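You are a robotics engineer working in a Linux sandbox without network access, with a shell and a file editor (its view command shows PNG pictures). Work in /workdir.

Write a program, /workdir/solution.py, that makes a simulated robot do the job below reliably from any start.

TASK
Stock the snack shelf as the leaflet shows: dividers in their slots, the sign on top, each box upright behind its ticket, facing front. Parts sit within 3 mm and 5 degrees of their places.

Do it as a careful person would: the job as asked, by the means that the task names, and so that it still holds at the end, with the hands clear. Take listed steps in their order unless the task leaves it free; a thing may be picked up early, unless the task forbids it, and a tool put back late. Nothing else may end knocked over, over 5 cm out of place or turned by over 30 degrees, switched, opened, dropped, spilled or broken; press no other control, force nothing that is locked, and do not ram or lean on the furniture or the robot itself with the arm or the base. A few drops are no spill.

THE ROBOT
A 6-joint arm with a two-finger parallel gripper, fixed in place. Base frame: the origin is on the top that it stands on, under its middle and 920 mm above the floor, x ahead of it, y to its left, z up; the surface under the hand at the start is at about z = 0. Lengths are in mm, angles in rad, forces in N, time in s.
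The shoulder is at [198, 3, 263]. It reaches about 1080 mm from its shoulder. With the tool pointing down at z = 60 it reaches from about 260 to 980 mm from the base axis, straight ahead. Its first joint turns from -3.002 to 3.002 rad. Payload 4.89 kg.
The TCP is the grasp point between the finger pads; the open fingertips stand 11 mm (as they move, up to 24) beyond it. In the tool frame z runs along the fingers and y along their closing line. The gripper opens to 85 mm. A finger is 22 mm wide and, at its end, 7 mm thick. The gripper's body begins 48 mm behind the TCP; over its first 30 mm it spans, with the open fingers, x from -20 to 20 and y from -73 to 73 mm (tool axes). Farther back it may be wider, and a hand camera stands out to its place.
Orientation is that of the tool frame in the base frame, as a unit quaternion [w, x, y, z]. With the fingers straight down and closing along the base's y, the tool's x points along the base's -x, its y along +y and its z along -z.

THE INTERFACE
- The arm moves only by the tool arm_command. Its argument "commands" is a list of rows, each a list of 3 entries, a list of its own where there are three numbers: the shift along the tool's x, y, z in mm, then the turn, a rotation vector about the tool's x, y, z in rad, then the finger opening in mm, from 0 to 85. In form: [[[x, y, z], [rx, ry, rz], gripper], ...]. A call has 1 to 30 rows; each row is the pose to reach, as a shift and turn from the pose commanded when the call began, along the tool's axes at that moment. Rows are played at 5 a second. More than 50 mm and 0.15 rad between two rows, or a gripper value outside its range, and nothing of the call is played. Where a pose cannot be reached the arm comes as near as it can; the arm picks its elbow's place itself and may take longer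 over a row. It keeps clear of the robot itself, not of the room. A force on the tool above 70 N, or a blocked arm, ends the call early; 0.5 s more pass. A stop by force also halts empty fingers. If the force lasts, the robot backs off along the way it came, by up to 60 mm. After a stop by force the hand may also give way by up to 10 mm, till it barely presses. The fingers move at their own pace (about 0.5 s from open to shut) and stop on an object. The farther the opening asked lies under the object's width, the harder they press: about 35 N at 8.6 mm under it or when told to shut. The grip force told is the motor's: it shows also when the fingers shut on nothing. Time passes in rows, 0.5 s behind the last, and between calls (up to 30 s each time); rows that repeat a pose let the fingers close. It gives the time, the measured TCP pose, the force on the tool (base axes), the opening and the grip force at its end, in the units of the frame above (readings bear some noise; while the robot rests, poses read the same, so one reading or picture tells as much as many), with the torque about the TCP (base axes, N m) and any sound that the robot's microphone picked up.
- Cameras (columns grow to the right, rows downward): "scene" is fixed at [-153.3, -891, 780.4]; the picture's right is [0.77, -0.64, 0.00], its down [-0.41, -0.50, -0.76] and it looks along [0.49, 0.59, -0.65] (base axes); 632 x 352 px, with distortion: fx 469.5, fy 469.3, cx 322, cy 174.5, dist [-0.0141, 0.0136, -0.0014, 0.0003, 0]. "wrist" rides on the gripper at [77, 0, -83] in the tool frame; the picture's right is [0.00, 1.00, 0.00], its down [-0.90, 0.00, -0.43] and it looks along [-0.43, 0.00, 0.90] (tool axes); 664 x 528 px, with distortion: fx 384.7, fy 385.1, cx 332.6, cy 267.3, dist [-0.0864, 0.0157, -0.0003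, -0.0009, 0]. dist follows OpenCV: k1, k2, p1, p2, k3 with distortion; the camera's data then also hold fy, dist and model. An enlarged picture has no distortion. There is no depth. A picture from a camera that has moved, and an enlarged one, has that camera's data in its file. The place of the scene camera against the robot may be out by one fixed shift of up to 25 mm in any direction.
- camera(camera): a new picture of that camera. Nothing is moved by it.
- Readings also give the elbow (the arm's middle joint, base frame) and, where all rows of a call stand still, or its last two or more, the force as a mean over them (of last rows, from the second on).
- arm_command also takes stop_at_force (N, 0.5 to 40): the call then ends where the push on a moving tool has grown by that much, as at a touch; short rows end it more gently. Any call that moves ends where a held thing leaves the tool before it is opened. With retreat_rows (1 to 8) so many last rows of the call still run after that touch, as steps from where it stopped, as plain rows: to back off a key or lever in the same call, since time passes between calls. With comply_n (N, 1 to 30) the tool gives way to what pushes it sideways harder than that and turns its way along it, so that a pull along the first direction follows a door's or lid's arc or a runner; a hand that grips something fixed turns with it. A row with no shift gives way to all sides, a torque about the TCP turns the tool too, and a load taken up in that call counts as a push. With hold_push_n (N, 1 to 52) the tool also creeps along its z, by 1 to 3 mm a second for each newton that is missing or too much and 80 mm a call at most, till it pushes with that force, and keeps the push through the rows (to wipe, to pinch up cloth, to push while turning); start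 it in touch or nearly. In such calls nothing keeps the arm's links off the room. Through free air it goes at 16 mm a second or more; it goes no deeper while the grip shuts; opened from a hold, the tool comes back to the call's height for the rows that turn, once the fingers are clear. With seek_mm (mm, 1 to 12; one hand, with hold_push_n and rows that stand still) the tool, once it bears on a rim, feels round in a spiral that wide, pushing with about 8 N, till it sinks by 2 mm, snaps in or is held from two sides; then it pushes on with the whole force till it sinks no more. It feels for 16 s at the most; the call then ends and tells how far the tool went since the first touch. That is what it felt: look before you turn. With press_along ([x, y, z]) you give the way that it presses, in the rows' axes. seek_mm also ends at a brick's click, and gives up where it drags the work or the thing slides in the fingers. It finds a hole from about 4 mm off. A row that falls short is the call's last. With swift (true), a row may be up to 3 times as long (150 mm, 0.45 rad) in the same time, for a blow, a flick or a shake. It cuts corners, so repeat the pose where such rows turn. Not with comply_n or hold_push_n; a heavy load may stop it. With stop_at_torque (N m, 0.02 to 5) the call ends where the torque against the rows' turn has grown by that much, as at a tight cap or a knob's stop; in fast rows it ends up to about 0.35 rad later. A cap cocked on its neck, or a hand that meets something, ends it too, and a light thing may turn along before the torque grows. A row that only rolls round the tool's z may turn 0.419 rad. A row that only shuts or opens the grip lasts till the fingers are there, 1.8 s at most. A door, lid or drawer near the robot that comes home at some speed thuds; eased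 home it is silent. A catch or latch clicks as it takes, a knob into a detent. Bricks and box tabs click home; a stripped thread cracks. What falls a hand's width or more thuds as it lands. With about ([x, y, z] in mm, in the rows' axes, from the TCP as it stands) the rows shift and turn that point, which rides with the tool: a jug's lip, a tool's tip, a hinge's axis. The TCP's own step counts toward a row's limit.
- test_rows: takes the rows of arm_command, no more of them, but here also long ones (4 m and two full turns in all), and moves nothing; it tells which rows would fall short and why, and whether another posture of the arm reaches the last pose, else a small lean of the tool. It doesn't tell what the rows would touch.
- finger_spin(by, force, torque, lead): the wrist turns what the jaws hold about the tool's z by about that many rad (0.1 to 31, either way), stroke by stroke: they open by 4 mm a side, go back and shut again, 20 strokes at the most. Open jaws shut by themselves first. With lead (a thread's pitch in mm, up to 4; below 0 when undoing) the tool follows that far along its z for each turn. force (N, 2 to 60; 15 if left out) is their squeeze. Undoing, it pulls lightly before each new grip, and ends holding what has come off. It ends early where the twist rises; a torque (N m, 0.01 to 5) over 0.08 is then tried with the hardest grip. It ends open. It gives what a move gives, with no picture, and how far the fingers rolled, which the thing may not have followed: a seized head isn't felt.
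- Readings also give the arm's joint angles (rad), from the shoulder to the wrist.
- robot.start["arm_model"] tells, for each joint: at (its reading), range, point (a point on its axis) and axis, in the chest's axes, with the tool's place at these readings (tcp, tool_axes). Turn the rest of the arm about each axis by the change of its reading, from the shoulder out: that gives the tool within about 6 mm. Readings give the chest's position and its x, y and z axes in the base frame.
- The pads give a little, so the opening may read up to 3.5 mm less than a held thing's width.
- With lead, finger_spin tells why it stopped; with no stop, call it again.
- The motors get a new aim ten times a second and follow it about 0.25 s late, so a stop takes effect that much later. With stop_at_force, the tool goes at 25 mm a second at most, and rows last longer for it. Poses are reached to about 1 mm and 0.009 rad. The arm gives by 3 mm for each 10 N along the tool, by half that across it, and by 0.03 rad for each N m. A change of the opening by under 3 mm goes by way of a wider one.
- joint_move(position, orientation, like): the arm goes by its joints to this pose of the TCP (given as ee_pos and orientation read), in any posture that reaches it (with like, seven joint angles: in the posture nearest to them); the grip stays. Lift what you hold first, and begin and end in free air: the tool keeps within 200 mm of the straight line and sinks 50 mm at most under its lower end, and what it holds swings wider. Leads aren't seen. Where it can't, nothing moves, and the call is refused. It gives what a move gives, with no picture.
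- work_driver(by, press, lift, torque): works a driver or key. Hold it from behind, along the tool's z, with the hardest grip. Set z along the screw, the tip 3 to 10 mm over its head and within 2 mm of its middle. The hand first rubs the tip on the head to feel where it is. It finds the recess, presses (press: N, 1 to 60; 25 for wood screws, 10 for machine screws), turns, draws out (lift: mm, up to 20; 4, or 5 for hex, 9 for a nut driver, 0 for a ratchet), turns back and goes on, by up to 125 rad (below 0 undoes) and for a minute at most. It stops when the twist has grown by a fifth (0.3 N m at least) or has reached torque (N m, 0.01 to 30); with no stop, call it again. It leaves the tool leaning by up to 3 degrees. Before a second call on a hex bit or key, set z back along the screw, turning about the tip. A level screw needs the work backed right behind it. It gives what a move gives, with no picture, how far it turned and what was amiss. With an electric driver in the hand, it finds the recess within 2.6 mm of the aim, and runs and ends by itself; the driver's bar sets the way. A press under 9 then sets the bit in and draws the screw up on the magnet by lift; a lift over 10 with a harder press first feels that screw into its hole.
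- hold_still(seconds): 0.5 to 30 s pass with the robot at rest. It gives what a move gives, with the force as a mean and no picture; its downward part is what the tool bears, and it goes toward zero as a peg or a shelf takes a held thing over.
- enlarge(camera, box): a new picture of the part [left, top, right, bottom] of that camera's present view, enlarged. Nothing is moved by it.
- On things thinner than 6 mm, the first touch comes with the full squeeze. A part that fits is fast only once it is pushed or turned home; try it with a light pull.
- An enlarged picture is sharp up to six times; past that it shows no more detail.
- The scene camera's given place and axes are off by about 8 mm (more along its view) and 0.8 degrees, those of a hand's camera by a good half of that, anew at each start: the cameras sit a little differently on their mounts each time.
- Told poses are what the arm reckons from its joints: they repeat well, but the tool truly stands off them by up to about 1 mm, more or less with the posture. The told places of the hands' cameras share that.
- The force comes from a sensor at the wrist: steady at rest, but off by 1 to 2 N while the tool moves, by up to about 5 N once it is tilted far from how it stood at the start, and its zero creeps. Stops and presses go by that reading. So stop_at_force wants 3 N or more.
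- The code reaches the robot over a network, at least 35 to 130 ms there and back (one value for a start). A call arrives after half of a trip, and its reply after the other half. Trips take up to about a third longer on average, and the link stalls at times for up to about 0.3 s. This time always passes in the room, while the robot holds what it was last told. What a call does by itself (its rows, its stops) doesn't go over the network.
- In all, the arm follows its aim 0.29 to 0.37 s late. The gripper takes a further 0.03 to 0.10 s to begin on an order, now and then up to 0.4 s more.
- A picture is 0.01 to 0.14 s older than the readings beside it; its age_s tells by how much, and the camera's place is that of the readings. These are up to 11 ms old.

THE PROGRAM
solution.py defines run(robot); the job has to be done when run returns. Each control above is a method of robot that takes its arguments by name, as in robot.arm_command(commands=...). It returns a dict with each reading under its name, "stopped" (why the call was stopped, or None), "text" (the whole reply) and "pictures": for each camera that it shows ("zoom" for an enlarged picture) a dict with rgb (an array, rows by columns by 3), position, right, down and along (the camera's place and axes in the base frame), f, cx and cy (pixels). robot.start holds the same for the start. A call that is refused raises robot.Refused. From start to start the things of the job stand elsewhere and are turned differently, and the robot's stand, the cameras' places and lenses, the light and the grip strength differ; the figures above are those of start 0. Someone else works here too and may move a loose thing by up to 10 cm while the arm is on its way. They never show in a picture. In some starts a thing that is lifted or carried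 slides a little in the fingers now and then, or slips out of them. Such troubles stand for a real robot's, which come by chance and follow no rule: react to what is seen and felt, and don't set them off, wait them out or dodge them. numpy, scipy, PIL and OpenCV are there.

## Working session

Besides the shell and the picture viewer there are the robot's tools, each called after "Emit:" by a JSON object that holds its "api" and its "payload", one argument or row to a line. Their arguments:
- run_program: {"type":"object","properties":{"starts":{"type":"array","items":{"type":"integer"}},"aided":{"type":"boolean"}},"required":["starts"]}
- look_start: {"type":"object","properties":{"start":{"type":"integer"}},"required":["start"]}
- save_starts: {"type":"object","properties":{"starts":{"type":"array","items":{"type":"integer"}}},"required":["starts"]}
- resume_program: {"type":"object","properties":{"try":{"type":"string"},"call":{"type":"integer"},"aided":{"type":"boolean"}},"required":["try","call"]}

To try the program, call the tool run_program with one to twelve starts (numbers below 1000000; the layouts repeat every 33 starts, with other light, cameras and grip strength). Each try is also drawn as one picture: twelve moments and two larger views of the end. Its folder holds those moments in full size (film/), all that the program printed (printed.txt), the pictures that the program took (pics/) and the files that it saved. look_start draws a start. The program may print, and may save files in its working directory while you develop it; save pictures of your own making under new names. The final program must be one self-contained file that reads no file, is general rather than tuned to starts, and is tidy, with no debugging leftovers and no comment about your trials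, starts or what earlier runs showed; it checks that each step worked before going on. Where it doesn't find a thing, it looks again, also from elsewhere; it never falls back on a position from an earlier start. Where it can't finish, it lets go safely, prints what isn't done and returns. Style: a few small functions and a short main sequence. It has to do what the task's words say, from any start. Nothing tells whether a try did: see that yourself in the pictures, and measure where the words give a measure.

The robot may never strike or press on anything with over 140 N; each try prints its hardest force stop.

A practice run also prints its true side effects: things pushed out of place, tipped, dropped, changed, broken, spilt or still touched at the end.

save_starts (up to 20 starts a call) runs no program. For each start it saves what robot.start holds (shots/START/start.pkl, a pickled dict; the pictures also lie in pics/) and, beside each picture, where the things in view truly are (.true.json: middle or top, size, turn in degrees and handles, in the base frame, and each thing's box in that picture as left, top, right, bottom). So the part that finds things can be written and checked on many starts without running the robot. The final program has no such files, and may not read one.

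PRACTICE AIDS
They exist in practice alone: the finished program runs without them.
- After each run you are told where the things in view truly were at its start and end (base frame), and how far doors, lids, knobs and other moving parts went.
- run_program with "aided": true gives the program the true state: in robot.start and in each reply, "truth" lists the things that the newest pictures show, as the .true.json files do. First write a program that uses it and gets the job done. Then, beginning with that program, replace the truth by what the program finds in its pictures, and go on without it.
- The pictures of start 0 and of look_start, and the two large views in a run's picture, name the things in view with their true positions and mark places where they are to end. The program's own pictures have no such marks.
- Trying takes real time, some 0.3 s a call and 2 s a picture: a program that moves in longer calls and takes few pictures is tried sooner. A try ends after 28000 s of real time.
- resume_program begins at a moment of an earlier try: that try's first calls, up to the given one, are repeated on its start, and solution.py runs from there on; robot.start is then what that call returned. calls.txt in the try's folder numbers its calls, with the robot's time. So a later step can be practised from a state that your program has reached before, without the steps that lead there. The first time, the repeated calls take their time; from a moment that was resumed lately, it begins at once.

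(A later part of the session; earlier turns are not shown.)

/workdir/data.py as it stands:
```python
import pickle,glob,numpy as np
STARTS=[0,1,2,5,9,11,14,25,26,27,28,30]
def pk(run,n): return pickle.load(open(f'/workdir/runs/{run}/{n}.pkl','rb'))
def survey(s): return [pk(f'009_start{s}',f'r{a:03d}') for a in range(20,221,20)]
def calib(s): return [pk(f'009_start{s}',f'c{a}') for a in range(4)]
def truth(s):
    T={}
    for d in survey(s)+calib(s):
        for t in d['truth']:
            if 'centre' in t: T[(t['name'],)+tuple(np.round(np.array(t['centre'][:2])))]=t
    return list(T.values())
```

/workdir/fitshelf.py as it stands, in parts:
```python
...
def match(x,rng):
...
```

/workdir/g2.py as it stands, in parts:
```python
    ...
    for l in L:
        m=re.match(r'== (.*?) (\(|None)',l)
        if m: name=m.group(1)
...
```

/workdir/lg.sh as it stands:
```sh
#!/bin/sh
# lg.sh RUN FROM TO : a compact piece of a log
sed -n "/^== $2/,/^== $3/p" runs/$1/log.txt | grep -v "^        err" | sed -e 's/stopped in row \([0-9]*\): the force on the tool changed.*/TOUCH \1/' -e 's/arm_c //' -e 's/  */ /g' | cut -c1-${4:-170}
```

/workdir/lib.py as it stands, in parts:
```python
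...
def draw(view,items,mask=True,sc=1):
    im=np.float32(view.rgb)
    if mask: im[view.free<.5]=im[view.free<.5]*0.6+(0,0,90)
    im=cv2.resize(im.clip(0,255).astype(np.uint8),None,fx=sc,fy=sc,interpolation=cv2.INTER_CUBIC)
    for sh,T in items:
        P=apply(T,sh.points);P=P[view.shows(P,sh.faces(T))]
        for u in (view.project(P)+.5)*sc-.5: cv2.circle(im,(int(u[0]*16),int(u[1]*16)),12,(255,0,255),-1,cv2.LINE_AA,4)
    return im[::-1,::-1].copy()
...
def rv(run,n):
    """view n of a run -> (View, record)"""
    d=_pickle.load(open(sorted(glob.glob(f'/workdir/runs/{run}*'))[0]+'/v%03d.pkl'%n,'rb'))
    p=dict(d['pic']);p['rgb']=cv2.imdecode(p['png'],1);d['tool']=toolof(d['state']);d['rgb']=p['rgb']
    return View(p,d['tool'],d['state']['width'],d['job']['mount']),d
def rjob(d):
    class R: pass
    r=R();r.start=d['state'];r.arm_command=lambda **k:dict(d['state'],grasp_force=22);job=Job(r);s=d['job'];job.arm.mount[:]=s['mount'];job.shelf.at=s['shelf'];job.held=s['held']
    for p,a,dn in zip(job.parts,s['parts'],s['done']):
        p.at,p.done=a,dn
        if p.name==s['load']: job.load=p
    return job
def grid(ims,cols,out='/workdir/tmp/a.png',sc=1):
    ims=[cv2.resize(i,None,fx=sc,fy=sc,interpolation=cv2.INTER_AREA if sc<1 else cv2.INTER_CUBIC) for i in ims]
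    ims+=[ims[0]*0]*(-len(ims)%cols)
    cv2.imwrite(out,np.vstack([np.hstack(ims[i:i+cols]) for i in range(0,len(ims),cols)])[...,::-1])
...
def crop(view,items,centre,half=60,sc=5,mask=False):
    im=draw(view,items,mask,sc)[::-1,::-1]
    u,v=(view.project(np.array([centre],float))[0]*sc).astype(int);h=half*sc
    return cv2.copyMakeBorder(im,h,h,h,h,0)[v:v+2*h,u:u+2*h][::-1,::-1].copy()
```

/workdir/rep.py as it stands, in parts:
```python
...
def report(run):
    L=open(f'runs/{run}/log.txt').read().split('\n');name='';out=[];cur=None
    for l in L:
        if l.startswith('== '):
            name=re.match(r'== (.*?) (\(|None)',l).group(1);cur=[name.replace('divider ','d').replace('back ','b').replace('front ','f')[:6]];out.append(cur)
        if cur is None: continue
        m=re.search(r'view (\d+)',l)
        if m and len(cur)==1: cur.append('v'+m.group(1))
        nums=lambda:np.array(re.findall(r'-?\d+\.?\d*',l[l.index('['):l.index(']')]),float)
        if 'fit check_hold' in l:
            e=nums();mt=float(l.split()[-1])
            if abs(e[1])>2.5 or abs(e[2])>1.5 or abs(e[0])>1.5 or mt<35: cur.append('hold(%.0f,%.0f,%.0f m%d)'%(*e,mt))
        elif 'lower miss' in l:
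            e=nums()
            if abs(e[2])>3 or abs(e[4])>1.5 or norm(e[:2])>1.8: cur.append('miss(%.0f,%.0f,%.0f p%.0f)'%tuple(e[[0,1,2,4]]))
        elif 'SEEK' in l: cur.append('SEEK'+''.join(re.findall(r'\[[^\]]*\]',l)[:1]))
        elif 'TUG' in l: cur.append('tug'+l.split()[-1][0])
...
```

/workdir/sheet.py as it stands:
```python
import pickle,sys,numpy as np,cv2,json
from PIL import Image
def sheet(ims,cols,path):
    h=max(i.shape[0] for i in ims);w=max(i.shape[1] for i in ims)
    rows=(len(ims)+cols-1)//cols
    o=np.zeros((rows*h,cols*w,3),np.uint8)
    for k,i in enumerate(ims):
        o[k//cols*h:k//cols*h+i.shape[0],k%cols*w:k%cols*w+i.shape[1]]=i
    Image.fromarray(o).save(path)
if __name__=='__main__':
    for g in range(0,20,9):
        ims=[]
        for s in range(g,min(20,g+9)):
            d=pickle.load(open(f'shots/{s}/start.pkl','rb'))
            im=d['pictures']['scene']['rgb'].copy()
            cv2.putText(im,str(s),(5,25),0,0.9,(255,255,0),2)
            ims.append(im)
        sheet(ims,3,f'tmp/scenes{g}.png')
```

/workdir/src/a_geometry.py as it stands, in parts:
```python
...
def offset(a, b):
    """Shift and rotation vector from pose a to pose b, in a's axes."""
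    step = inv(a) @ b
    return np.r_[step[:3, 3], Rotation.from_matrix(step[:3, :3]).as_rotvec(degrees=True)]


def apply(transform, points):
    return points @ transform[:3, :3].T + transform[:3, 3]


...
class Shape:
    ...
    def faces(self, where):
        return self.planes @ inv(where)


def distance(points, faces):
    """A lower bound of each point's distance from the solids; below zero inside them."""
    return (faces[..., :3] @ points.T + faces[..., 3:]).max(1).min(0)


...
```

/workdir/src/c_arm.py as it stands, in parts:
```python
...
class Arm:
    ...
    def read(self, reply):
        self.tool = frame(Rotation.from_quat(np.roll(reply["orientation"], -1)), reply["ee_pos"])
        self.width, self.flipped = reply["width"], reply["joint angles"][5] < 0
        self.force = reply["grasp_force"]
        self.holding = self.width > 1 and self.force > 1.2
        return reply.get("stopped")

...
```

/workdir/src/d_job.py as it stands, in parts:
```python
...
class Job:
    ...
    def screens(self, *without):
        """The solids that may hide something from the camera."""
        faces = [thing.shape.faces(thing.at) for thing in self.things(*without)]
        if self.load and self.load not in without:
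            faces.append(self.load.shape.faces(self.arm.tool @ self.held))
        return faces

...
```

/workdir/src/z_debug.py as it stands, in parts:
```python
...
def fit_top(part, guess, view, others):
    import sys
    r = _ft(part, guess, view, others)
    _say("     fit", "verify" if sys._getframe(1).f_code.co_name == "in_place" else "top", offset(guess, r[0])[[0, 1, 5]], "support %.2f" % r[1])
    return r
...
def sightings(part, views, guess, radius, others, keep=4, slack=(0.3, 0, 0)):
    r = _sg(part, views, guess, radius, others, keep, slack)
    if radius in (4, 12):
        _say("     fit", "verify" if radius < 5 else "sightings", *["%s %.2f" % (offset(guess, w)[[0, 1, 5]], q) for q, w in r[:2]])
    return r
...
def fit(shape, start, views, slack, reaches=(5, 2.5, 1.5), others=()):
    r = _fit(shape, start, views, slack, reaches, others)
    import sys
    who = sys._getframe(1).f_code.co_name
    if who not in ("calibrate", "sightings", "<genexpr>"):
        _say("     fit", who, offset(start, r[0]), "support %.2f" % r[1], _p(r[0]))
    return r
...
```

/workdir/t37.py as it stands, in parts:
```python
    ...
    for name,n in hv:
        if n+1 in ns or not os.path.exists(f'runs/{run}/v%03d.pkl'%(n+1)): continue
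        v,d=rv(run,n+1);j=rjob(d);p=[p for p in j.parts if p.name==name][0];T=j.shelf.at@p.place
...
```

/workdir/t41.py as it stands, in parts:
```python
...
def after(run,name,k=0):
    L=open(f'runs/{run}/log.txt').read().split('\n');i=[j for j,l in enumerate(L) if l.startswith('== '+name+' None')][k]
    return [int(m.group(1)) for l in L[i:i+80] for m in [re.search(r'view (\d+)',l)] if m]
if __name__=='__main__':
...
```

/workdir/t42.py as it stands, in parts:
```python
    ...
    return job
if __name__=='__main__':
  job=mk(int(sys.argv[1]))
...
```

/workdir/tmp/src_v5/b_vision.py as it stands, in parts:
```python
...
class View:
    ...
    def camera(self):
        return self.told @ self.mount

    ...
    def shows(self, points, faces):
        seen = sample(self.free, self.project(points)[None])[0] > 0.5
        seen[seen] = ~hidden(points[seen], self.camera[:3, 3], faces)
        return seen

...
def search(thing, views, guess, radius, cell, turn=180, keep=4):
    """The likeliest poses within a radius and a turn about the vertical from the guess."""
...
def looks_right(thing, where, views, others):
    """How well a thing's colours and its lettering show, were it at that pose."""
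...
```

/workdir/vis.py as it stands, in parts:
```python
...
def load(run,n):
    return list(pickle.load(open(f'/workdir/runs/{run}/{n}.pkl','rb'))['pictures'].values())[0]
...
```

```bash
cd /workdir; grep -n "70 N\|above 70\|blocked" runs/031_start35/log.txt | cut -c1-300; cat lib.py | head -80
```

```text
242:   #151 arm_c n=10 t=280 [294.6, 181.9, 59.5] F [1.0, -0.6, -1.6] w 3.9 30.0 stopped in row 10: the force on the tool passed its limit at 70 N (the readings are from after the stop); the commanded pose is now the measured one 
import glob,time
exec(''.join(open(f).read() for f in sorted(glob.glob('/workdir/src/[a-d]_*.py'))))
from sheet import sheet
from data import *
def toolof(o): return frame(Rotation.from_quat(o['orientation'],scalar_first=True),o['ee_pos'])
def mkview(d,mount):
    o=d['state'];return View(list(d['pictures'].values())[0],toolof(o),o['width'],mount)
def draw(view,items,mask=True,sc=1):
    im=np.float32(view.rgb)
    if mask: im[view.free<.5]=im[view.free<.5]*0.6+(0,0,90)
    im=cv2.resize(im.clip(0,255).astype(np.uint8),None,fx=sc,fy=sc,interpolation=cv2.INTER_CUBIC)
    for sh,T in items:
        P=apply(T,sh.points);P=P[view.shows(P,sh.faces(T))]
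        for u in (view.project(P)+.5)*sc-.5: cv2.circle(im,(int(u[0]*16),int(u[1]*16)),12,(255,0,255),-1,cv2.LINE_AA,4)
    return im[::-1,::-1].copy()
def tpose(t):
    c=t['centre']
    if 'stepped' in t['name']: return pose(c[0],c[1],0,t['yaw'])
    return pose(c[0],c[1],t['foot_top_z'][1],t['yaw']+(90 if 'divider' in t['name'] else 0))
np.set_printoptions(precision=2,suppress=True,linewidth=170)
import pickle as _pickle
def rv(run,n):
    """view n of a run -> (View, record)"""
    d=_pickle.load(open(sorted(glob.glob(f'/workdir/runs/{run}*'))[0]+'/v%03d.pkl'%n,'rb'))
    p=dict(d['pic']);p['rgb']=cv2.imdecode(p['png'],1);d['tool']=toolof(d['state']);d['rgb']=p['rgb']
    return View(p,d['tool'],d['state']['width'],d['job']['mount']),d
def rjob(d):
    class R: pass
    r=R();r.start=d['state'];r.arm_command=lambda **k:dict(d['state'],grasp_force=22);job=Job(r);s=d['job'];job.arm.mount[:]=s['mount'];job.shelf.at=s['shelf'];job.held=s['held']
    for p,a,dn in zip(job.parts,s['parts'],s['done']):
        p.at,p.done=a,dn
        if p.name==s['load']: job.load=p
    return job
def grid(ims,cols,out='/workdir/tmp/a.png',sc=1):
    ims=[cv2.resize(i,None,fx=sc,fy=sc,interpolation=cv2.INTER_AREA if sc<1 else cv2.INTER_CUBIC) for i in ims]
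    ims+=[ims[0]*0]*(-len(ims)%cols)
    cv2.imwrite(out,np.vstack([np.hstack(ims[i:i+cols]) for i in range(0,len(ims),cols)])[...,::-1])
def show(run,ns,cols=3,sc=1,box=None):
    ims=[]
    for n in ns:
        im=rv(run,n)[1]['rgb'][::-1,::-1].copy()
        if box: im=im[box[1]:box[3],box[0]:box[2]].copy()
        cv2.putText(im,str(n),(4,18),0,.6,(255,255,0),2);ims.append(im)
    grid(ims,cols,sc=sc)
def crop(view,items,centre,half=60,sc=5,mask=False):
    im=draw(view,items,mask,sc)[::-1,::-1]
    u,v=(view.project(np.array([centre],float))[0]*sc).astype(int);h=half*sc
    return cv2.copyMakeBorder(im,h,h,h,h,0)[v:v+2*h,u:u+2*h][::-1,::-1].copy()
```

```bash
cd /workdir; python3 -c "
from lib import *
v,d=rv('031_start48',111)
for t in d['truth']: print({k:t[k] for k in t if k in('name','centre','yaw','tilt','size','foot_top_z')})
j=rjob(d);p=[p for p in j.parts if p.name=='gummies'][0]
print(p.at)
grid([draw(v,[(p.outline,p.at)],False),rv('031_start48',110)[0].rgb[::-1,::-1]],2)
"; sed -n 225,275p runs/031_start35/log.txt | grep -v "^        err" | cut -c1-220
```

```text
{'name': 'stepped snack shelf', 'centre': [350.0, -30.0, 56.0], 'size': [406.0, 153.0, 112.0], 'yaw': -92.0, 'tilt': 0, 'foot_top_z': [0.0, 112.0]}
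{'name': 'gummy box', 'centre': [315.0, 382.0, 34.0], 'size': [54.0, 30.0, 60.0], 'yaw': 77.0, 'tilt': 0, 'foot_top_z': [4.0, 64.0]}
{'name': 'shelf divider', 'centre': [291.0, -148.0, 34.0], 'size': [4.0, 34.0, 52.0], 'yaw': -92.0, 'tilt': 0, 'foot_top_z': [8.0, 60.0]}
{'name': 'mint box', 'centre': [387.0, 275.0, 39.0], 'size': [78.0, 30.0, 70.0], 'yaw': -86.0, 'tilt': 0, 'foot_top_z': [4.0, 74.0]}
{'name': 'shelf divider', 'centre': [301.0, 109.0, 34.0], 'size': [4.0, 34.0, 52.0], 'yaw': -92.0, 'tilt': 0, 'foot_top_z': [8.0, 60.0]}
{'name': 'toffee box', 'centre': [459.0, 278.0, 37.0], 'size': [66.0, 30.0, 66.0], 'yaw': -85.0, 'tilt': 0, 'foot_top_z': [4.0, 70.0]}
{'name': 'shelf divider', 'centre': [375.0, 73.0, 90.0], 'size': [4.0, 34.0, 52.0], 'yaw': -92.0, 'tilt': 0, 'foot_top_z': [64.0, 116.0]}
{'name': 'fig roll box', 'centre': [344.0, -355.0, 41.0], 'size': [88.0, 30.0, 74.0], 'yaw': -94.0, 'tilt': 0, 'foot_top_z': [4.0, 78.0]}
{'name': 'shelf divider', 'centre': [372.0, -2.0, 90.0], 'size': [4.0, 34.0, 52.0], 'yaw': -92.0, 'tilt': 0, 'foot_top_z': [64.0, 116.0]}
{'name': 'almond box', 'centre': [341.0, -469.0, 38.0], 'size': [72.0, 30.0, 68.0], 'yaw': -90.0, 'tilt': 0, 'foot_top_z': [4.0, 72.0]}
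{'name': 'pretzel box', 'centre': [376.0, 122.0, 128.0], 'size': [88.0, 30.0, 100.0], 'yaw': -92.0, 'tilt': 0, 'foot_top_z': [78.0, 178.0]}
{'name': 'shelf divider', 'centre': [298.0, 23.0, 34.0], 'size': [4.0, 34.0, 52.0], 'yaw': -92.0, 'tilt': 0, 'foot_top_z': [8.0, 60.0]}
{'name': 'wafer box', 'centre': [381.0, 388.0, 52.0], 'size': [66.0, 30.0, 96.0], 'yaw': -90.0, 'tilt': 0, 'foot_top_z': [4.0, 100.0]}
{'name': 'shelf divider', 'centre': [294.0, -52.0, 34.0], 'size': [4.0, 34.0, 52.0], 'yaw': -92.0, 'tilt': 0, 'foot_top_z': [8.0, 60.0]}
{'name': 'cocoa box', 'centre': [371.0, -42.0, 130.0], 'size': [72.0, 30.0, 104.0], 'yaw': -92.0, 'tilt': 0, 'foot_top_z': [78.0, 182.0]}
{'name': 'shelf divider', 'centre': [367.0, -145.0, 90.0], 'size': [4.0, 34.0, 52.0], 'yaw': -92.0, 'tilt': 0, 'foot_top_z': [64.0, 116.0]}
[[  0.25  -0.97   0.   316.96]
 [  0.97   0.25   0.   381.75]
 [ -0.     0.     1.    64.13]
 [  0.     0.     0.     1.  ]]
   #144 arm_c n=2 t=246 [296.9, 182.6, 68.5] F [0.4, -0.1, -0.6] w 3.9 30.1  
   #145 arm_c n=9 t=249 [297.0, 187.5, 69.5] F [0.3, -0.4, -1.0] w 3.9 30.0  
   #146 arm_c n=2 t=250 [296.3, 182.4, 70.2] F [0.2, -0.5, -0.3] w 3.9 29.9  
   TUG False
   SEEK the tool went since the first touch: [-1.4, -0.6, -6.2]
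   #147 arm_c n=10 t=268 [294.6, 182.2, 60.6] F [1.8, -0.4, 0.1] w 3.9 30.2 stopped in row 10: it sank and bears again, or is held from two sides; the commanded pose is now the measured one 
   #148 arm_c n=2 t=269 [294.3, 182.3, 62.3] F [1.0, -0.3, -0.6] w 3.9 29.7  
   #149 arm_c n=9 t=272 [295.2, 187.1, 62.0] F [0.4, -0.3, -0.5] w 3.9 29.9  
   #150 arm_c n=2 t=273 [294.6, 183.5, 61.8] F [0.6, 0.0, 0.0] w 3.9 29.3  
   TUG False
   SEEK the tool went since the first touch: [0.0, -1.7, -1.9]
   #151 arm_c n=10 t=280 [294.6, 181.9, 59.5] F [1.0, -0.6, -1.6] w 3.9 30.0 stopped in row 10: the force on the tool passed its limit at 70 N (the readings are from after the stop); the commanded pose is now the measure
   #152 arm_c n=2 t=281 [294.8, 182.2, 60.6] F [-0.5, -0.3, -0.9] w 3.9 29.7  
   #153 arm_c n=9 t=283 [294.6, 186.7, 61.5] F [-0.1, -0.6, -1.3] w 3.9 30.0  
   #154 arm_c n=2 t=285 [294.8, 182.9, 61.1] F [0.3, -0.8, -0.1] w 3.9 29.6  
   TUG False
   lower miss [-10.6   1.4   8.6   0.5  -5.2   0.6] False
   #156 arm_c n=7 t=287 [304.2, 181.8, 114.6] F [-0.1, -0.1, -0.6] w 3.9 29.5  
   #157 view 33
     fit track_shelf [-0.1 -0.1 -0.2 -0.  -0.   0.1] support 0.72 (358.3 43.1 0.1 | -90.5)
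   #158 arm_c n=8 t=289 [304.9, 181.0, 86.0] F [-0.8, -0.1, -0.6] w 3.9 30.0  
   #159 arm_c n=21 t=292 [305.0, 181.5, 65.0] F [-0.3, 0.3, 0.0] w 3.9 29.6 stopped in row 12: the force on the tool changed by as much as was asked; the commanded pose now lies on the row's line, as far along as the too
   SEEK the tool went since the first touch: [-5.4, 0.2, -12.4]
   #160 arm_c n=10 t=305 [299.5, 181.7, 52.2] F [-1.4, 0.6, 20.5] w 3.9 30.0  
   lower miss [-5.7  0.2 -0.1  0.  -5.5 -0.1] True
   #161 arm_c n=3 t=308 [299.4, 181.7, 52.5] F [-0.4, 0.2, -0.4] w 10.1 0.1  
   #162 arm_c n=6 t=310 [298.5, 182.0, 105.4] F [0.1, -0.4, -1.2] w 10.1 0.0  
   #164 arm_c n=3 t=311 [305.1, 181.6, 146.3] F [-0.4, 0.0, -0.7] w 60.5 0.0  
   #165 view 34
     fit verify [-3.8 -0.4 -0.8] 0.79 [-1.9 -0.4  0.1] 0.67
  in_place True
== front divider 2 (292.6 354.6 55.8 | -177.5) real 738 cpu 42
   #167 arm_c n=13 t=315 [367.7, 258.5, 340.1] F [0.1, -0.6, -0.7] w 60.5 0.0  
   #168 joint n=0 t=320 [368.1, 258.3, 340.3] F [-0.4, -0.2, -0.7] w 60.5 0.1  
  plan flip True cost 6.4 span 4 lean 0 tilt 0 tip [ -0.   0. -28.] final True at (292.6 354.6 55.8 | -177.5)
   #171 arm_c n=23 t=326 [294.6, 307.6, 145.6] F [-0.4, 0.1, -0.2] w 60.5 0.0  
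```

View /workdir/tmp/a.png

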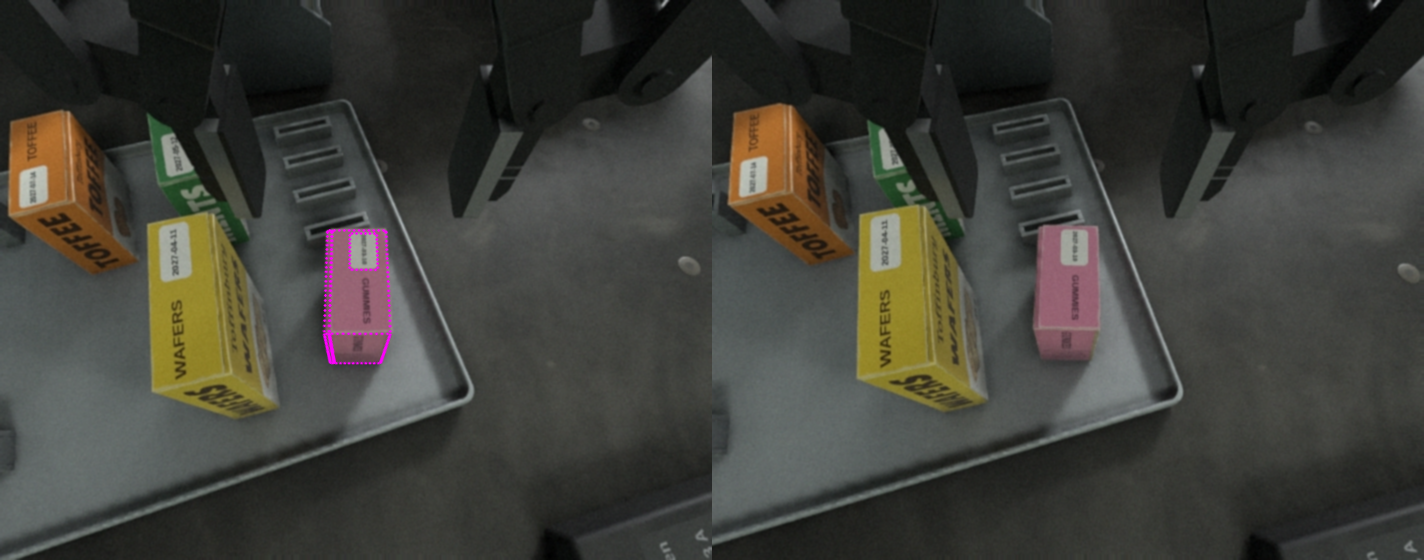

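```bash
cd /workdir; ./lg.sh 031_start48 wafers cocoa 200 | head -50; cat runs/031_start48/printed.txt | head -30
```

```text
== wafers (381.9 390.3 100.2 | -90.5) real 884 cpu 48
 plan flip False cost 9.6 span 30 lean 9 tilt 0 tip [ -0. 0. -28.] final True at (381.9 390.3 100.2 | -90.5)
 #265 n=25 t=456 [388.4, 367.7, 175.5] F [-0.7, 0.3, -0.8] w 60.0 0.0 
 #266 n=3 t=458 [380.9, 390.4, 170.6] F [-0.9, -0.9, -0.3] w 60.0 0.1 
 #267 view 55
 fit sightings [ 1.1 -0.8 -2. ] 0.63 [ 1. -0.8 -2.1] 0.63
 fit top [-0. 0.6 2.2] support 0.91
 #268 n=2 t=459 [382.0, 388.9, 170.5] F [-0.2, -0.2, -1.2] w 44.1 0.2 
 #269 n=16 t=463 [381.8, 390.0, 95.8] F [-1.3, -0.2, -0.2] w 44.1 0.1 
 #270 n=3 t=465 [381.7, 390.0, 95.4] F [-0.7, 0.2, -0.2] w 27.9 0.1 stopped in row 3: the held thing left the tool; the commanded pose is now the measured one 
 SQUEEZE 1.6 27.9 0.1
 #271 n=3 t=467 [381.7, 390.0, 95.4] F [-0.5, 0.3, -0.1] w 44.1 0.0 
!! TROUBLE wafers the grasp missed
 #272 n=7 t=469 [381.5, 389.8, 154.9] F [-0.7, 0.0, -0.6] w 44.1 0.0 
== wafers None real 913 cpu 50
 #274 n=10 t=472 [347.3, 247.5, 340.1] F [-1.7, -0.4, -0.6] w 84.9 0.1 
 #275 view 56
 #277 n=5 t=474 [459.8, 361.8, 339.5] F [-1.5, -1.3, -0.3] w 84.9 0.1 
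 #278 view 57
 #280 n=7 t=476 [301.7, 515.3, 339.6] F [-0.5, -0.7, -1.4] w 84.9 0.1 
 #281 view 58
 #283 n=5 t=478 [190.7, 401.2, 339.8] F [-0.3, -0.9, -0.9] w 84.9 0.1 
 #284 view 59
 cands r 220 0.72 (66, 30, 96) (381.3 389.6 98.4 | -90.0) t2; 0.55 (66, 30, 96) (382.7 389.8 99.7 | -88.0) t1; 0.54 (66, 30, 96) (382.8 389.8 99.9 | 92.0) t1; 0.50 (66, 30, 96) (382.6 389.5 99.9 | 90.
 #286 n=7 t=484 [347.5, 247.1, 340.2] F [-2.0, 0.2, -0.5] w 84.9 0.1 
 #287 view 60
 zoom [99, 324, 320, 500] ['zoom'] (524, 664, 3)
 #288 view 61
 #290 n=5 t=486 [459.3, 362.8, 340.4] F [-2.1, -1.5, -1.0] w 84.9 0.0 
 #291 view 62
 zoom [273, 292, 494, 468] ['zoom'] (524, 664, 3)
 #292 view 63
 #294 n=7 t=488 [302.1, 515.9, 340.5] F [-0.5, -1.1, -0.4] w 84.9 0.0 
 #295 view 64
 zoom [299, 69, 520, 245] ['zoom'] (524, 664, 3)
 #296 view 65
 #298 n=5 t=491 [190.1, 401.0, 340.4] F [0.2, -1.0, -0.6] w 84.9 0.0 
 #299 view 66
 zoom [144, 19, 366, 195] ['zoom'] (524, 664, 3)
 #300 view 67
 cands r 40 0.68 (66, 30, 96) (383.1 389.4 101.3 | -92.1) t0; 0.56 (66, 30, 96) (379.1 389.8 99.8 | -90.8) t3; 0.56 (66, 30, 96) (379.1 389.8 99.7 | 89.2) t3; 0.43 (66, 30, 96) (381.5 389.4 100.5 | 89
 seek found (66, 30, 96) (383.1 389.4 101.3 | -92.1)
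 plan flip False cost 9.6 span 30 lean 9 tilt 0 tip [ -0. 0. -28.] final True at (383.1 389.4 101.3 | -92.1)
 #303 n=15 t=499 [382.9, 389.1, 171.0] F [-1.7, -0.5, 0.3] w 60.0 0.1 
 #304 view 68
 fit sightings [ 0.6 0.6 -0.4] 0.50 [ 0.6 0.6 -0.5] 0.49
 fit top [-0.1 0.4 1.8] support 0.56
 #305 n=2 t=501 [384.3, 389.0, 170.9] F [-0.7, -0.5, -0.3] w 44.1 0.0 
 #306 n=16 t=505 [384.1, 388.9, 97.0] F [-0.7, 0.0, 0.3] w 44.1 0.1 
 #307 n=3 t=506 [384.0, 388.9, 97.0] F [-0.9, -0.2, 0.1] w 28.8 0.0 
wafers: the grasp missed
wafers: the grasp missed
wafers: the grasp missed
wafers: the grasp missed
gummies: stopped in row 17: the force on the tool changed by as much as was asked; the commanded pose now lies on the row's line, as far along as the tool got
gummies: stopped in row 16: the force on the tool changed by as much as was asked; the commanded pose now lies on the row's line, as far along as the tool got
gummies: stopped in row 17: the force on the tool changed by as much as was asked; the commanded pose now lies on the row's line, as far along as the tool got
gummies: stopped in row 16: the force on the tool changed by as much as was asked; the commanded pose now lies on the row's line, as far along as the tool got
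Not done: ['wafers', 'gummies']
```

```bash
cd /workdir; ./lg.sh 031_start35 "front divider 1" "front divider 2" 200 | head -36;  cat runs/031_start35/printed.txt | head -30
```

```text
== front divider 1 (282.5 -243.3 55.7 | -178.0) real 515 cpu 41
 plan flip False cost 4.4 span 4 lean 0 tilt 0 tip [ 0. 0. -32.] final True at (282.5 -243.3 55.7 | -178.0)
 #129 n=7 t=214 [283.2, -290.2, 145.5] F [-0.1, -0.4, -0.1] w 60.5 0.1 
 #130 view 30
 #132 n=3 t=216 [282.1, -243.3, 146.2] F [0.4, -0.2, -0.4] w 60.5 0.0 
 #133 view 31
 fit sightings [ 6.1 0.9 -1.3] 0.36 [ 6. 0.9 -1.3] 0.36
 fit top [-1.3 0. -0.1] support 0.68
 #134 n=2 t=218 [278.2, -244.8, 146.2] F [-0.3, 0.3, -0.7] w 17.6 0.0 
 #135 n=21 t=223 [277.6, -245.0, 47.9] F [0.3, -0.5, 0.5] w 17.6 0.2 
 #136 n=3 t=224 [277.6, -244.7, 47.9] F [0.1, 2.0, 1.0] w 3.9 29.5 
 SQUEEZE 4.0 3.9 29.5
 #137 n=5 t=226 [277.7, -244.5, 74.6] F [-0.2, -0.1, -1.1] w 3.9 30.1 
 #139 n=20 t=231 [303.6, 180.4, 112.5] F [-0.3, -0.2, -1.1] w 3.9 29.8 
 #140 view 32
 TRUTH cocoa box [435.0, -388.0, 56.0] -85.0 -> [434.0, -391.0, 56.0] -86.0 0
 fit track_shelf [-0.5 0.3 -0.1 -0. -0. -0.1] support 0.72 (358.4 43.0 0.2 | -90.5)
 #141 n=8 t=234 [305.1, 182.1, 86.0] F [0.1, -0.2, 0.0] w 3.9 29.8 
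 #142 n=21 t=236 [304.6, 181.3, 78.1] F [-0.1, 0.2, -0.6] w 3.9 30.0 TOUCH 7
 SEEK the tool went since the first touch: [-8.0, 1.1, -9.6]
 #143 n=10 t=245 [296.8, 182.5, 68.2] F [-1.2, -1.0, -0.2] w 3.9 29.8 
 #144 n=2 t=246 [296.9, 182.6, 68.5] F [0.4, -0.1, -0.6] w 3.9 30.1 
 #145 n=9 t=249 [297.0, 187.5, 69.5] F [0.3, -0.4, -1.0] w 3.9 30.0 
 #146 n=2 t=250 [296.3, 182.4, 70.2] F [0.2, -0.5, -0.3] w 3.9 29.9 
 TUG False
 SEEK the tool went since the first touch: [-1.4, -0.6, -6.2]
 #147 n=10 t=268 [294.6, 182.2, 60.6] F [1.8, -0.4, 0.1] w 3.9 30.2 stopped in row 10: it sank and bears again, or is held from two sides; the commanded pose is now the measured one 
 #148 n=2 t=269 [294.3, 182.3, 62.3] F [1.0, -0.3, -0.6] w 3.9 29.7 
 #149 n=9 t=272 [295.2, 187.1, 62.0] F [0.4, -0.3, -0.5] w 3.9 29.9 
 #150 n=2 t=273 [294.6, 183.5, 61.8] F [0.6, 0.0, 0.0] w 3.9 29.3 
 TUG False
 SEEK the tool went since the first touch: [0.0, -1.7, -1.9]
 #151 n=10 t=280 [294.6, 181.9, 59.5] F [1.0, -0.6, -1.6] w 3.9 30.0 stopped in row 10: the force on the tool passed its limit at 70 N (the readings are from after the stop); the commanded pose is now
 #152 n=2 t=281 [294.8, 182.2, 60.6] F [-0.5, -0.3, -0.9] w 3.9 29.7 
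 #153 n=9 t=283 [294.6, 186.7, 61.5] F [-0.1, -0.6, -1.3] w 3.9 30.0 
 #154 n=2 t=285 [294.8, 182.9, 61.1] F [0.3, -0.8, -0.1] w 3.9 29.6 
pretzels: stopped in row 12: the force on the tool changed by as much as was asked; the commanded pose now lies on the row's line, as far along as the tool got
wafers: stopped in row 8: the held thing left the tool; the commanded pose is now the measured one
Not done: []
```

```bash
cd /workdir; python3 -c "
from lib import *
ims=[]
vs=[]
for n in (30,31):
    v,d=rv('031_start35',n);vs.append(v)
j=rjob(d);p=[p for p in j.parts if p.name=='front divider 1'][0]
for t in d['truth']:
    if norm(np.array(t['centre'][:2])-p.at[:2,3])<40: print({k:t[k] for k in t if k in('name','centre','yaw','tilt','size','foot_top_z')})
s=sightings(p,vs,p.at,12,j.screens(p),2)
for q,w in s: print(q,offset(p.at,w))
for v in vs:
    ims+=[crop(v,[],p.at[:3,3]-(0,0,15),60,4),crop(v,[(p.outline,p.at)],p.at[:3,3]-(0,0,15),60,4),crop(v,[(p.outline,s[0][1])],p.at[:3,3]-(0,0,15),60,4)]
grid(ims,3)
"
```

```text
0.36254145737469873 [ 6.09  0.9   0.03  0.   -0.   -1.33]
0.3603297642187419 [ 6.03  0.88  0.02  0.   -0.   -1.32]
```

View /workdir/tmp/a.png

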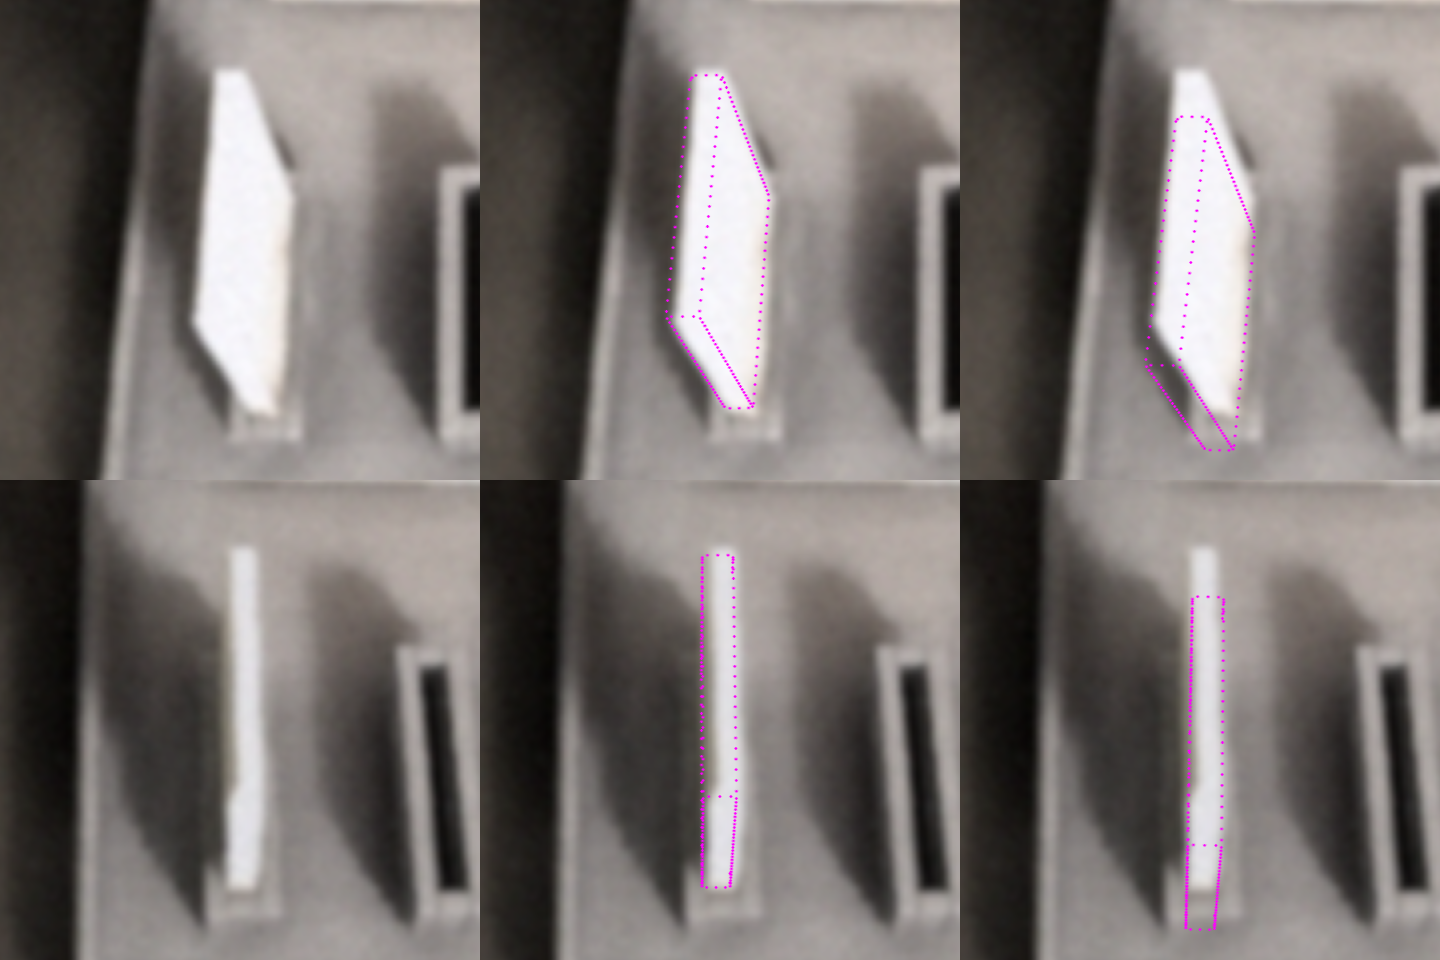

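```bash
cd /workdir; cat > t43.py <<'EOF'
from lib import *
import re,sys,pickle,os
cases=[]
for r in sorted(glob.glob('runs/*')):
    if not os.path.exists(r+'/log.txt'): continue
    L=open(r+'/log.txt').read().split('\n');name=None;vs=[]
    for l in L:
        if l.startswith('== '):
            m=re.match(r'== (.*?) (\(|None)',l);name=m.group(1) if m and m.group(2)=='(' else None;vs=[]
        m=re.search(r'view (\d+)',l)
        if m: vs.append(int(m.group(1)))
        if 'fit sightings' in l and name and ('divider' in name or name=='sign'):
            if len(vs)==2 and vs[1]==vs[0]+1 and '[' in l:
                e=np.array(re.findall(r'-?\d+\.?\d*',l[l.index('['):l.index(']')]),float)
                cases.append((os.path.basename(r),name,vs,e,float(l[l.index(']')+1:].split()[0])))
            name=None
pickle.dump(cases,open('tmp/divcases.pkl','wb'))
print(len(cases),sorted({c[0] for c in cases}))
for c in cases:
    if abs(c[3][0])>2.5 or c[4]<.42: print(c)
EOF
python3 t43.py
```

```text
Traceback (most recent call last):
  File "/workdir/t43.py", line 15, in <module>
    cases.append((os.path.basename(r),name,vs,e,float(l[l.index(']')+1:].split()[0])))
                                                ~~~~~^^^^^^^^^^^^^^^^^^^^^^^^^^^^^^^
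ValueError: could not convert string to float: '[0.1'
```

```bash
cd /workdir; sed -i "s/float(l\[l.index('\]')+1:\].split()\[0\])/float(([x for x in l[l.index(']')+1:].split()[:1] if '[' not in x] or [1])[0])/" t43.py; python3 t43.py | cut -c1-900
```

```text
348 ['017_start3', '017_start6', '018_start0', '018_start1', '018_start10', '018_start12', '018_start13', '018_start25', '018_start7', '018_start8', '020_start0', '020_start1', '020_start12', '020_start25', '022_start1', '022_start15', '022_start16', '022_start17', '022_start18', '022_start19', '022_start20', '022_start21', '023_start1', '023_start15', '023_start16', '023_start18', '023_start19', '023_start20', '023_start22', '023_start23', '024_start24', '024_start29', '024_start3', '024_start7', '031_start31', '031_start32', '031_start35', '031_start48', '031_start51', '031_start53', '031_start55', '031_start56']
('023_start15', 'back divider 3', [25, 26, 27, 28], array([ 3.2, -0. ,  1. ]), 0.6)
('023_start15', 'front divider 1', [99, 100, 101, 102], array([ 5.2, -0.1, -0.1]), 0.46)
('023_start16', 'sign', [46, 47, 48, 49, 50, 51], array([11.7, -1.2,  0.1]), 0.55)
('023_start18', 'front divider 4', [46, 47, 48, 49, 50, 51], array([2.7, 5.1, 1.4]), 0.52)
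('023_start18', 'sign', [52, 53, 54, 55, 56, 57], array([-7. ,  0.2,  0.8]), 0.61)
('024_start29', 'back divider 3', [14, 15], array([ 5.6, -0.3, -0.2]), 0.44)
('024_start7', 'front divider 2', [52, 53], array([-2.6, -0.8,  2.8]), 0.61)
('031_start35', 'back divider 3', [22, 23, 24, 25], array([ 5.4, -0. ,  0.2]), 0.37)
('031_start35', 'front divider 1', [30, 31, 32, 33, 34], array([ 6.1,  0.9, -1.3]), 0.36)
('031_start51', 'front divider 3', [38, 39, 40, 41], array([ 1.1, -0.1, -1.1]), 0.4)
('031_start51', 'front divider 4', [42, 43, 44, 45], array([-0.7, -0.2, -0.9]), 0.41)
('031_start53', 'front divider 4', [42, 43, 44, 45], array([-0. , -2.1,  0.4]), 0.39)
```

```bash
cd /workdir; cat > t44.py <<'EOF'
from lib import *
import pickle
for run,name,n in [('031_start35','front divider 1',30),('031_start35','back divider 3',22),('024_start29','back divider 3',14),('023_start15','front divider 1',99),('023_start15','back divider 3',25)]:
    vs=[rv(run,k)[0] for k in (n,n+1)];d=rv(run,n)[1]
    j=rjob(d);p=[p for p in j.parts if p.name==name][0];o=j.screens(p)
    print(run,name)
    for start in search(p,vs,p.at,12,1.5,90,2)+[p.at]:
        w,s=fit(p.outline,start,vs,(3,3,.3,0,0,4),others=o)
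        print('  ',offset(p.at,start)[[0,1,5]],'->',offset(p.at,w)[[0,1,5]],'%.2f'%s,'%.2f'%looks_right(p,w,vs,o)[0])
EOF
python3 t44.py
```

```text
031_start35 front divider 1
   [ 1.55  1.45 -0.  ] -> [ 6.09  0.9  -1.33] 0.56 0.42
   [ 11.58 -12.4    4.74] -> [ 14.28 -11.94  13.09] 0.30 -0.07
   [ 0.  0. -0.] -> [ 6.03  0.88 -1.32] 0.56 0.42
031_start35 back divider 3
   [ 0.  0. -0.] -> [ 5.4  -0.04  0.2 ] 0.58 0.40
   [ 11.58 -12.4    4.74] -> [ 13.86 -12.08   9.2 ] 0.25 -0.03
   [ 0.  0. -0.] -> [ 5.4  -0.04  0.2 ] 0.58 0.40
024_start29 back divider 3
   [ 0.  0. -0.] -> [ 5.61 -0.28 -0.2 ] 0.60 0.53
   [ 11.61 -12.37  -0.  ] -> [ 14.26 -12.24  10.77] 0.30 -0.10
   [ 0.  0. -0.] -> [ 5.61 -0.28 -0.2 ] 0.60 0.53
023_start15 front divider 1
   [-0.  0.  0.] -> [ 5.22 -0.07 -0.1 ] 0.61 0.56
   [ 12.41 -11.58   0.  ] -> [ 14.65 -10.73   2.54] 0.26 -0.01
   [-0.  0. -0.] -> [ 5.22 -0.07 -0.1 ] 0.61 0.56
023_start15 back divider 3
   [ 3.   -0.17 -0.  ] -> [ 3.29 -0.04  1.01] 0.81 0.55
   [-5.32 12.32 -0.  ] -> [-6.81 13.28 -6.55] 0.34 0.02
   [0. 0. 0.] -> [ 3.24 -0.03  1.  ] 0.81 0.55
```

```bash
cd /workdir; nproc; cat > t45.py <<'EOF'
from lib import *
import pickle,sys
from multiprocessing import Pool
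cases=pickle.load(open('tmp/divcases.pkl','rb'))
_ep=edge_profiles
MODE={'sil':0}
def edge_profiles(shape, where, view, others, steps):
    peaks,moves=_ep(shape,where,view,others,steps)
    if MODE['sil'] and len(peaks):
        points = apply(where, shape.points)
        points=points[view.shows(points, np.vstack([shape.faces(where), *others]))]
        ray=points-view.camera[:3,3];ray/=norm(ray,axis=1,keepdims=True)
        out=distance(points+ray,shape.faces(where))>-.02
        return peaks[out],moves[out]
    return peaks,moves
def one(c):
    run,name,vn,e,q=c;n=vn[0]
    try:
        vs=[rv(run,k)[0] for k in (n,n+1)];d=rv(run,n)[1]
    except Exception as e: return None
    j=rjob(d);p=[p for p in j.parts if p.name==name][0];o=j.screens(p)
    if p.at is None: return None
    T=None
    for k in list(range(n+1,0,-1)):
        if n-k>3 and k>13: continue
        tr=pickle.load(open(f'runs/{run}/v%03d.pkl'%k,'rb'))['truth'] or []
        ts=[t for t in tr if ('divider' if name!='sign' else 'sign') in t['name'] and 'centre' in t and norm(t['centre'][:2]-p.at[:2,3])<13]
        if ts: T=ts[0];break
    out=[]
    starts=search(p,vs,p.at,12,1.5,90,2)+[p.at]
    for sil,reaches in((0,(5,2.5,1.5)),(1,(5,2.5,1.5)),(0,(2.5,1.5)),(1,(2.5,1.5))):
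        MODE['sil']=sil;f=[]
        for s in starts:
            w,sp=fit(p.outline,s,vs,(3,3,.3,0,0,4),reaches,others=o)
            f.append((sp*np.sqrt(max(looks_right(p,w,vs,o)[0],0)),w))
        q,w=max(f,key=lambda x:x[0])
        w=fit_top(p,w,vs[-1],o)[0]
        ref=p.at[:3,3] if T is None else np.array(T['centre'])
        out.append([*((w[:3,3]-ref)@w[:3,:3])[:2],q])
    return run,name,n,T is not None,np.array(out)
if __name__=='__main__':
    cv2.setNumThreads(1)
    R=[r for r in Pool(4).map(one,cases) if r]
    pickle.dump(R,open('tmp/div45.pkl','wb'))
    for sign in (0,1):
      for tr in (1,0):
        A=np.array([r[4] for r in R if r[3]==tr and (r[1]=='sign')==sign])
        if not len(A): continue
        print('sign',sign,'truth',tr,len(A))
        for k in range(4): print('  ',k,'rms',np.sqrt((A[:,k,:2]**2).mean(0)),'max',abs(A[:,k,:2]).max(0),'>2:',(abs(A[:,k,:2])>2).sum(0),'q',np.percentile(A[:,k,2],[0,5,50]))
EOF
time OMP_NUM_THREADS=1 OPENBLAS_NUM_THREADS=1 python3 t45.py
```

```text
2
sign 0 truth 1 275
   0 rms [1.09 0.65] max [5.35 1.72] >2: [17  0] q [0.37 0.46 0.58]
   1 rms [1.09 0.65] max [5.35 1.72] >2: [17  0] q [0.37 0.46 0.58]
   2 rms [1.1  0.65] max [5.55 1.73] >2: [18  0] q [0.39 0.46 0.59]
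   3 rms [1.1  0.65] max [5.55 1.73] >2: [18  0] q [0.39 0.46 0.59]
sign 0 truth 0 36
   0 rms [1.69 0.97] max [5.18 3.07] >2: [3 2] q [0.35 0.42 0.59]
   1 rms [1.69 0.97] max [5.18 3.07] >2: [3 2] q [0.35 0.42 0.59]
   2 rms [1.17 0.96] max [4.16 3.01] >2: [1 2] q [0.36 0.47 0.6 ]
   3 rms [1.17 0.96] max [4.16 3.01] >2: [1 2] q [0.36 0.47 0.6 ]
sign 1 truth 0 37
   0 rms [2.16 0.72] max [9.13 1.77] >2: [5 0] q [0.46 0.55 0.7 ]
   1 rms [2.16 0.72] max [9.13 1.77] >2: [5 0] q [0.46 0.55 0.7 ]
   2 rms [2.74 0.72] max [11.85  1.75] >2: [6 0] q [0.45 0.54 0.7 ]
   3 rms [2.74 0.72] max [11.85  1.75] >2: [6 0] q [0.45 0.54 0.7 ]
real	1m13.243s
user	2m20.127s
sys	0m4.468s
```

```bash
cd /workdir; sed -i 's/^def one(c):/import lib; lib.edge_profiles=edge_profiles\ndef one(c):/; s/Pool(4)/Pool(2)/' t45.py; time OMP_NUM_THREADS=1 OPENBLAS_NUM_THREADS=1 python3 t45.py
```

```text
sign 0 truth 1 275
   0 rms [1.09 0.65] max [5.35 1.72] >2: [17  0] q [0.37 0.46 0.58]
   1 rms [1.13 0.66] max [3.87 1.89] >2: [19  0] q [0.29 0.51 0.64]
   2 rms [1.1  0.65] max [5.55 1.73] >2: [18  0] q [0.39 0.46 0.59]
   3 rms [1.18 0.65] max [5.55 1.73] >2: [21  0] q [0.4  0.51 0.64]
sign 0 truth 0 36
   0 rms [1.69 0.97] max [5.18 3.07] >2: [3 2] q [0.35 0.42 0.59]
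   1 rms [0.95 0.99] max [1.85 3.07] >2: [0 2] q [0.51 0.52 0.67]
   2 rms [1.17 0.96] max [4.16 3.01] >2: [1 2] q [0.36 0.47 0.6 ]
   3 rms [1.16 0.98] max [3.93 3.01] >2: [1 2] q [0.41 0.51 0.67]
sign 1 truth 0 37
   0 rms [2.16 0.72] max [9.13 1.77] >2: [5 0] q [0.46 0.55 0.7 ]
   1 rms [2.53 0.71] max [12.02  1.72] >2: [6 0] q [0.47 0.56 0.76]
   2 rms [2.74 0.72] max [11.85  1.75] >2: [6 0] q [0.45 0.54 0.7 ]
   3 rms [3.1  0.71] max [12.54  1.72] >2: [7 0] q [0.49 0.56 0.77]
real	1m18.424s
user	2m30.966s
sys	0m4.214s
```

```bash
cd /workdir; python3 -c "
from lib import *
import pickle
R=pickle.load(open('tmp/div45.pkl','rb'))
for r in R:
    if abs(r[4][:2,0]).max()>2.4: print(r[:4],r[4][0].round(1),r[4][1].round(1))
"
```

```text
('018_start0', 'front divider 3', 34, True) [ 2.5 -0.6  0.7] [ 1.9 -0.6  0.8]
('018_start10', 'front divider 2', 34, True) [-2.6 -0.8  0.5] [-0.1 -0.8  0.5]
('020_start25', 'sign', 54, False) [-2.5 -1.7  0.5] [-2.5 -1.7  0.6]
('022_start16', 'back divider 2', 19, True) [2.4 0.9 0.6] [2.4 0.9 0.7]
('022_start17', 'sign', 74, False) [-2.6 -0.   0.7] [-2.6 -0.   0.7]
('022_start19', 'front divider 1', 34, True) [2.6 1.  0.5] [2.5 1.  0.5]
('022_start20', 'front divider 2', 39, True) [-2.5 -0.4  0.6] [-2.6 -0.4  0.7]
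('022_start21', 'back divider 2', 19, True) [2.8 0.9 0.6] [2.8 0.9 0.6]
('023_start15', 'front divider 1', 99, False) [ 5.  -0.1  0.5] [ 1.4 -0.1  0.7]
('023_start16', 'sign', 46, False) [ 9.1 -1.8  0.6] [12.  -1.5  0.6]
('023_start18', 'front divider 4', 46, True) [ 1.2 -0.9  0.5] [ 2.6 -0.9  0.6]
('023_start18', 'sign', 52, False) [-7.2  0.3  0.6] [-7.1  0.3  0.7]
('023_start20', 'front divider 2', 34, True) [-2.6 -0.5  0.6] [-1.7 -0.5  0.7]
('023_start20', 'front divider 4', 42, True) [-2.6 -0.8  0.5] [-2.3 -0.9  0.6]
('024_start29', 'back divider 3', 14, False) [ 5.2 -0.1  0.4] [ 0.7 -0.2  0.7]
('031_start35', 'back divider 3', 22, True) [5.3 1.2 0.4] [1.3 1.3 0.6]
('031_start35', 'front divider 1', 30, False) [4.8 1.1 0.4] [0.5 1.1 0.6]
('031_start35', 'front divider 4', 43, True) [ 0.3 -0.9  0.4] [ 3.9 -0.9  0.5]
('031_start35', 'sign', 47, False) [ 2.8 -1.4  0.5] [ 2.9 -1.4  0.5]
('031_start51', 'sign', 46, False) [-0.9 -0.6  0.5] [-2.8 -1.1  0.5]
```

```bash
cd /workdir; cat > t46.py <<'EOF'
from lib import *
import sys
ims=[]
for run,name,n in eval(sys.argv[1]):
    vs=[rv(run,k)[0] for k in (n,n+1)];d=rv(run,n)[1]
    j=rjob(d);p=[p for p in j.parts if p.name==name][0];o=j.screens(p)
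    s=sightings(p,vs,p.at,12,o,2);w=fit_top(p,s[0][1],vs[-1],o)[0]
    print(run,name,offset(p.at,s[0][1])[[0,1,5]],offset(p.at,w)[[0,1,5]])
    h,sc=(50,3) if name!='sign' else (300,1)
    for v in vs: ims+=[cv2.resize(crop(v,it,p.at[:3,3]-(0,0,15),h,sc+(name!='sign')),(360,360),interpolation=cv2.INTER_AREA) for it in([],[(p.outline,w)])]
grid(ims,4)
EOF
python3 t46.py "[('022_start21','back divider 2',19),('022_start20','front divider 2',39),('031_start35','front divider 4',43)]"
```

```text
022_start21 back divider 2 [-0.43 -0.39  0.93] [ 0.61 -0.13 -0.05]
022_start20 front divider 2 [ 0.15 -0.32 -1.47] [-0.42 -0.15 -1.22]
031_start35 front divider 4 [ 0.55  0.43 -1.84] [-0.41  0.53 -1.9 ]
```

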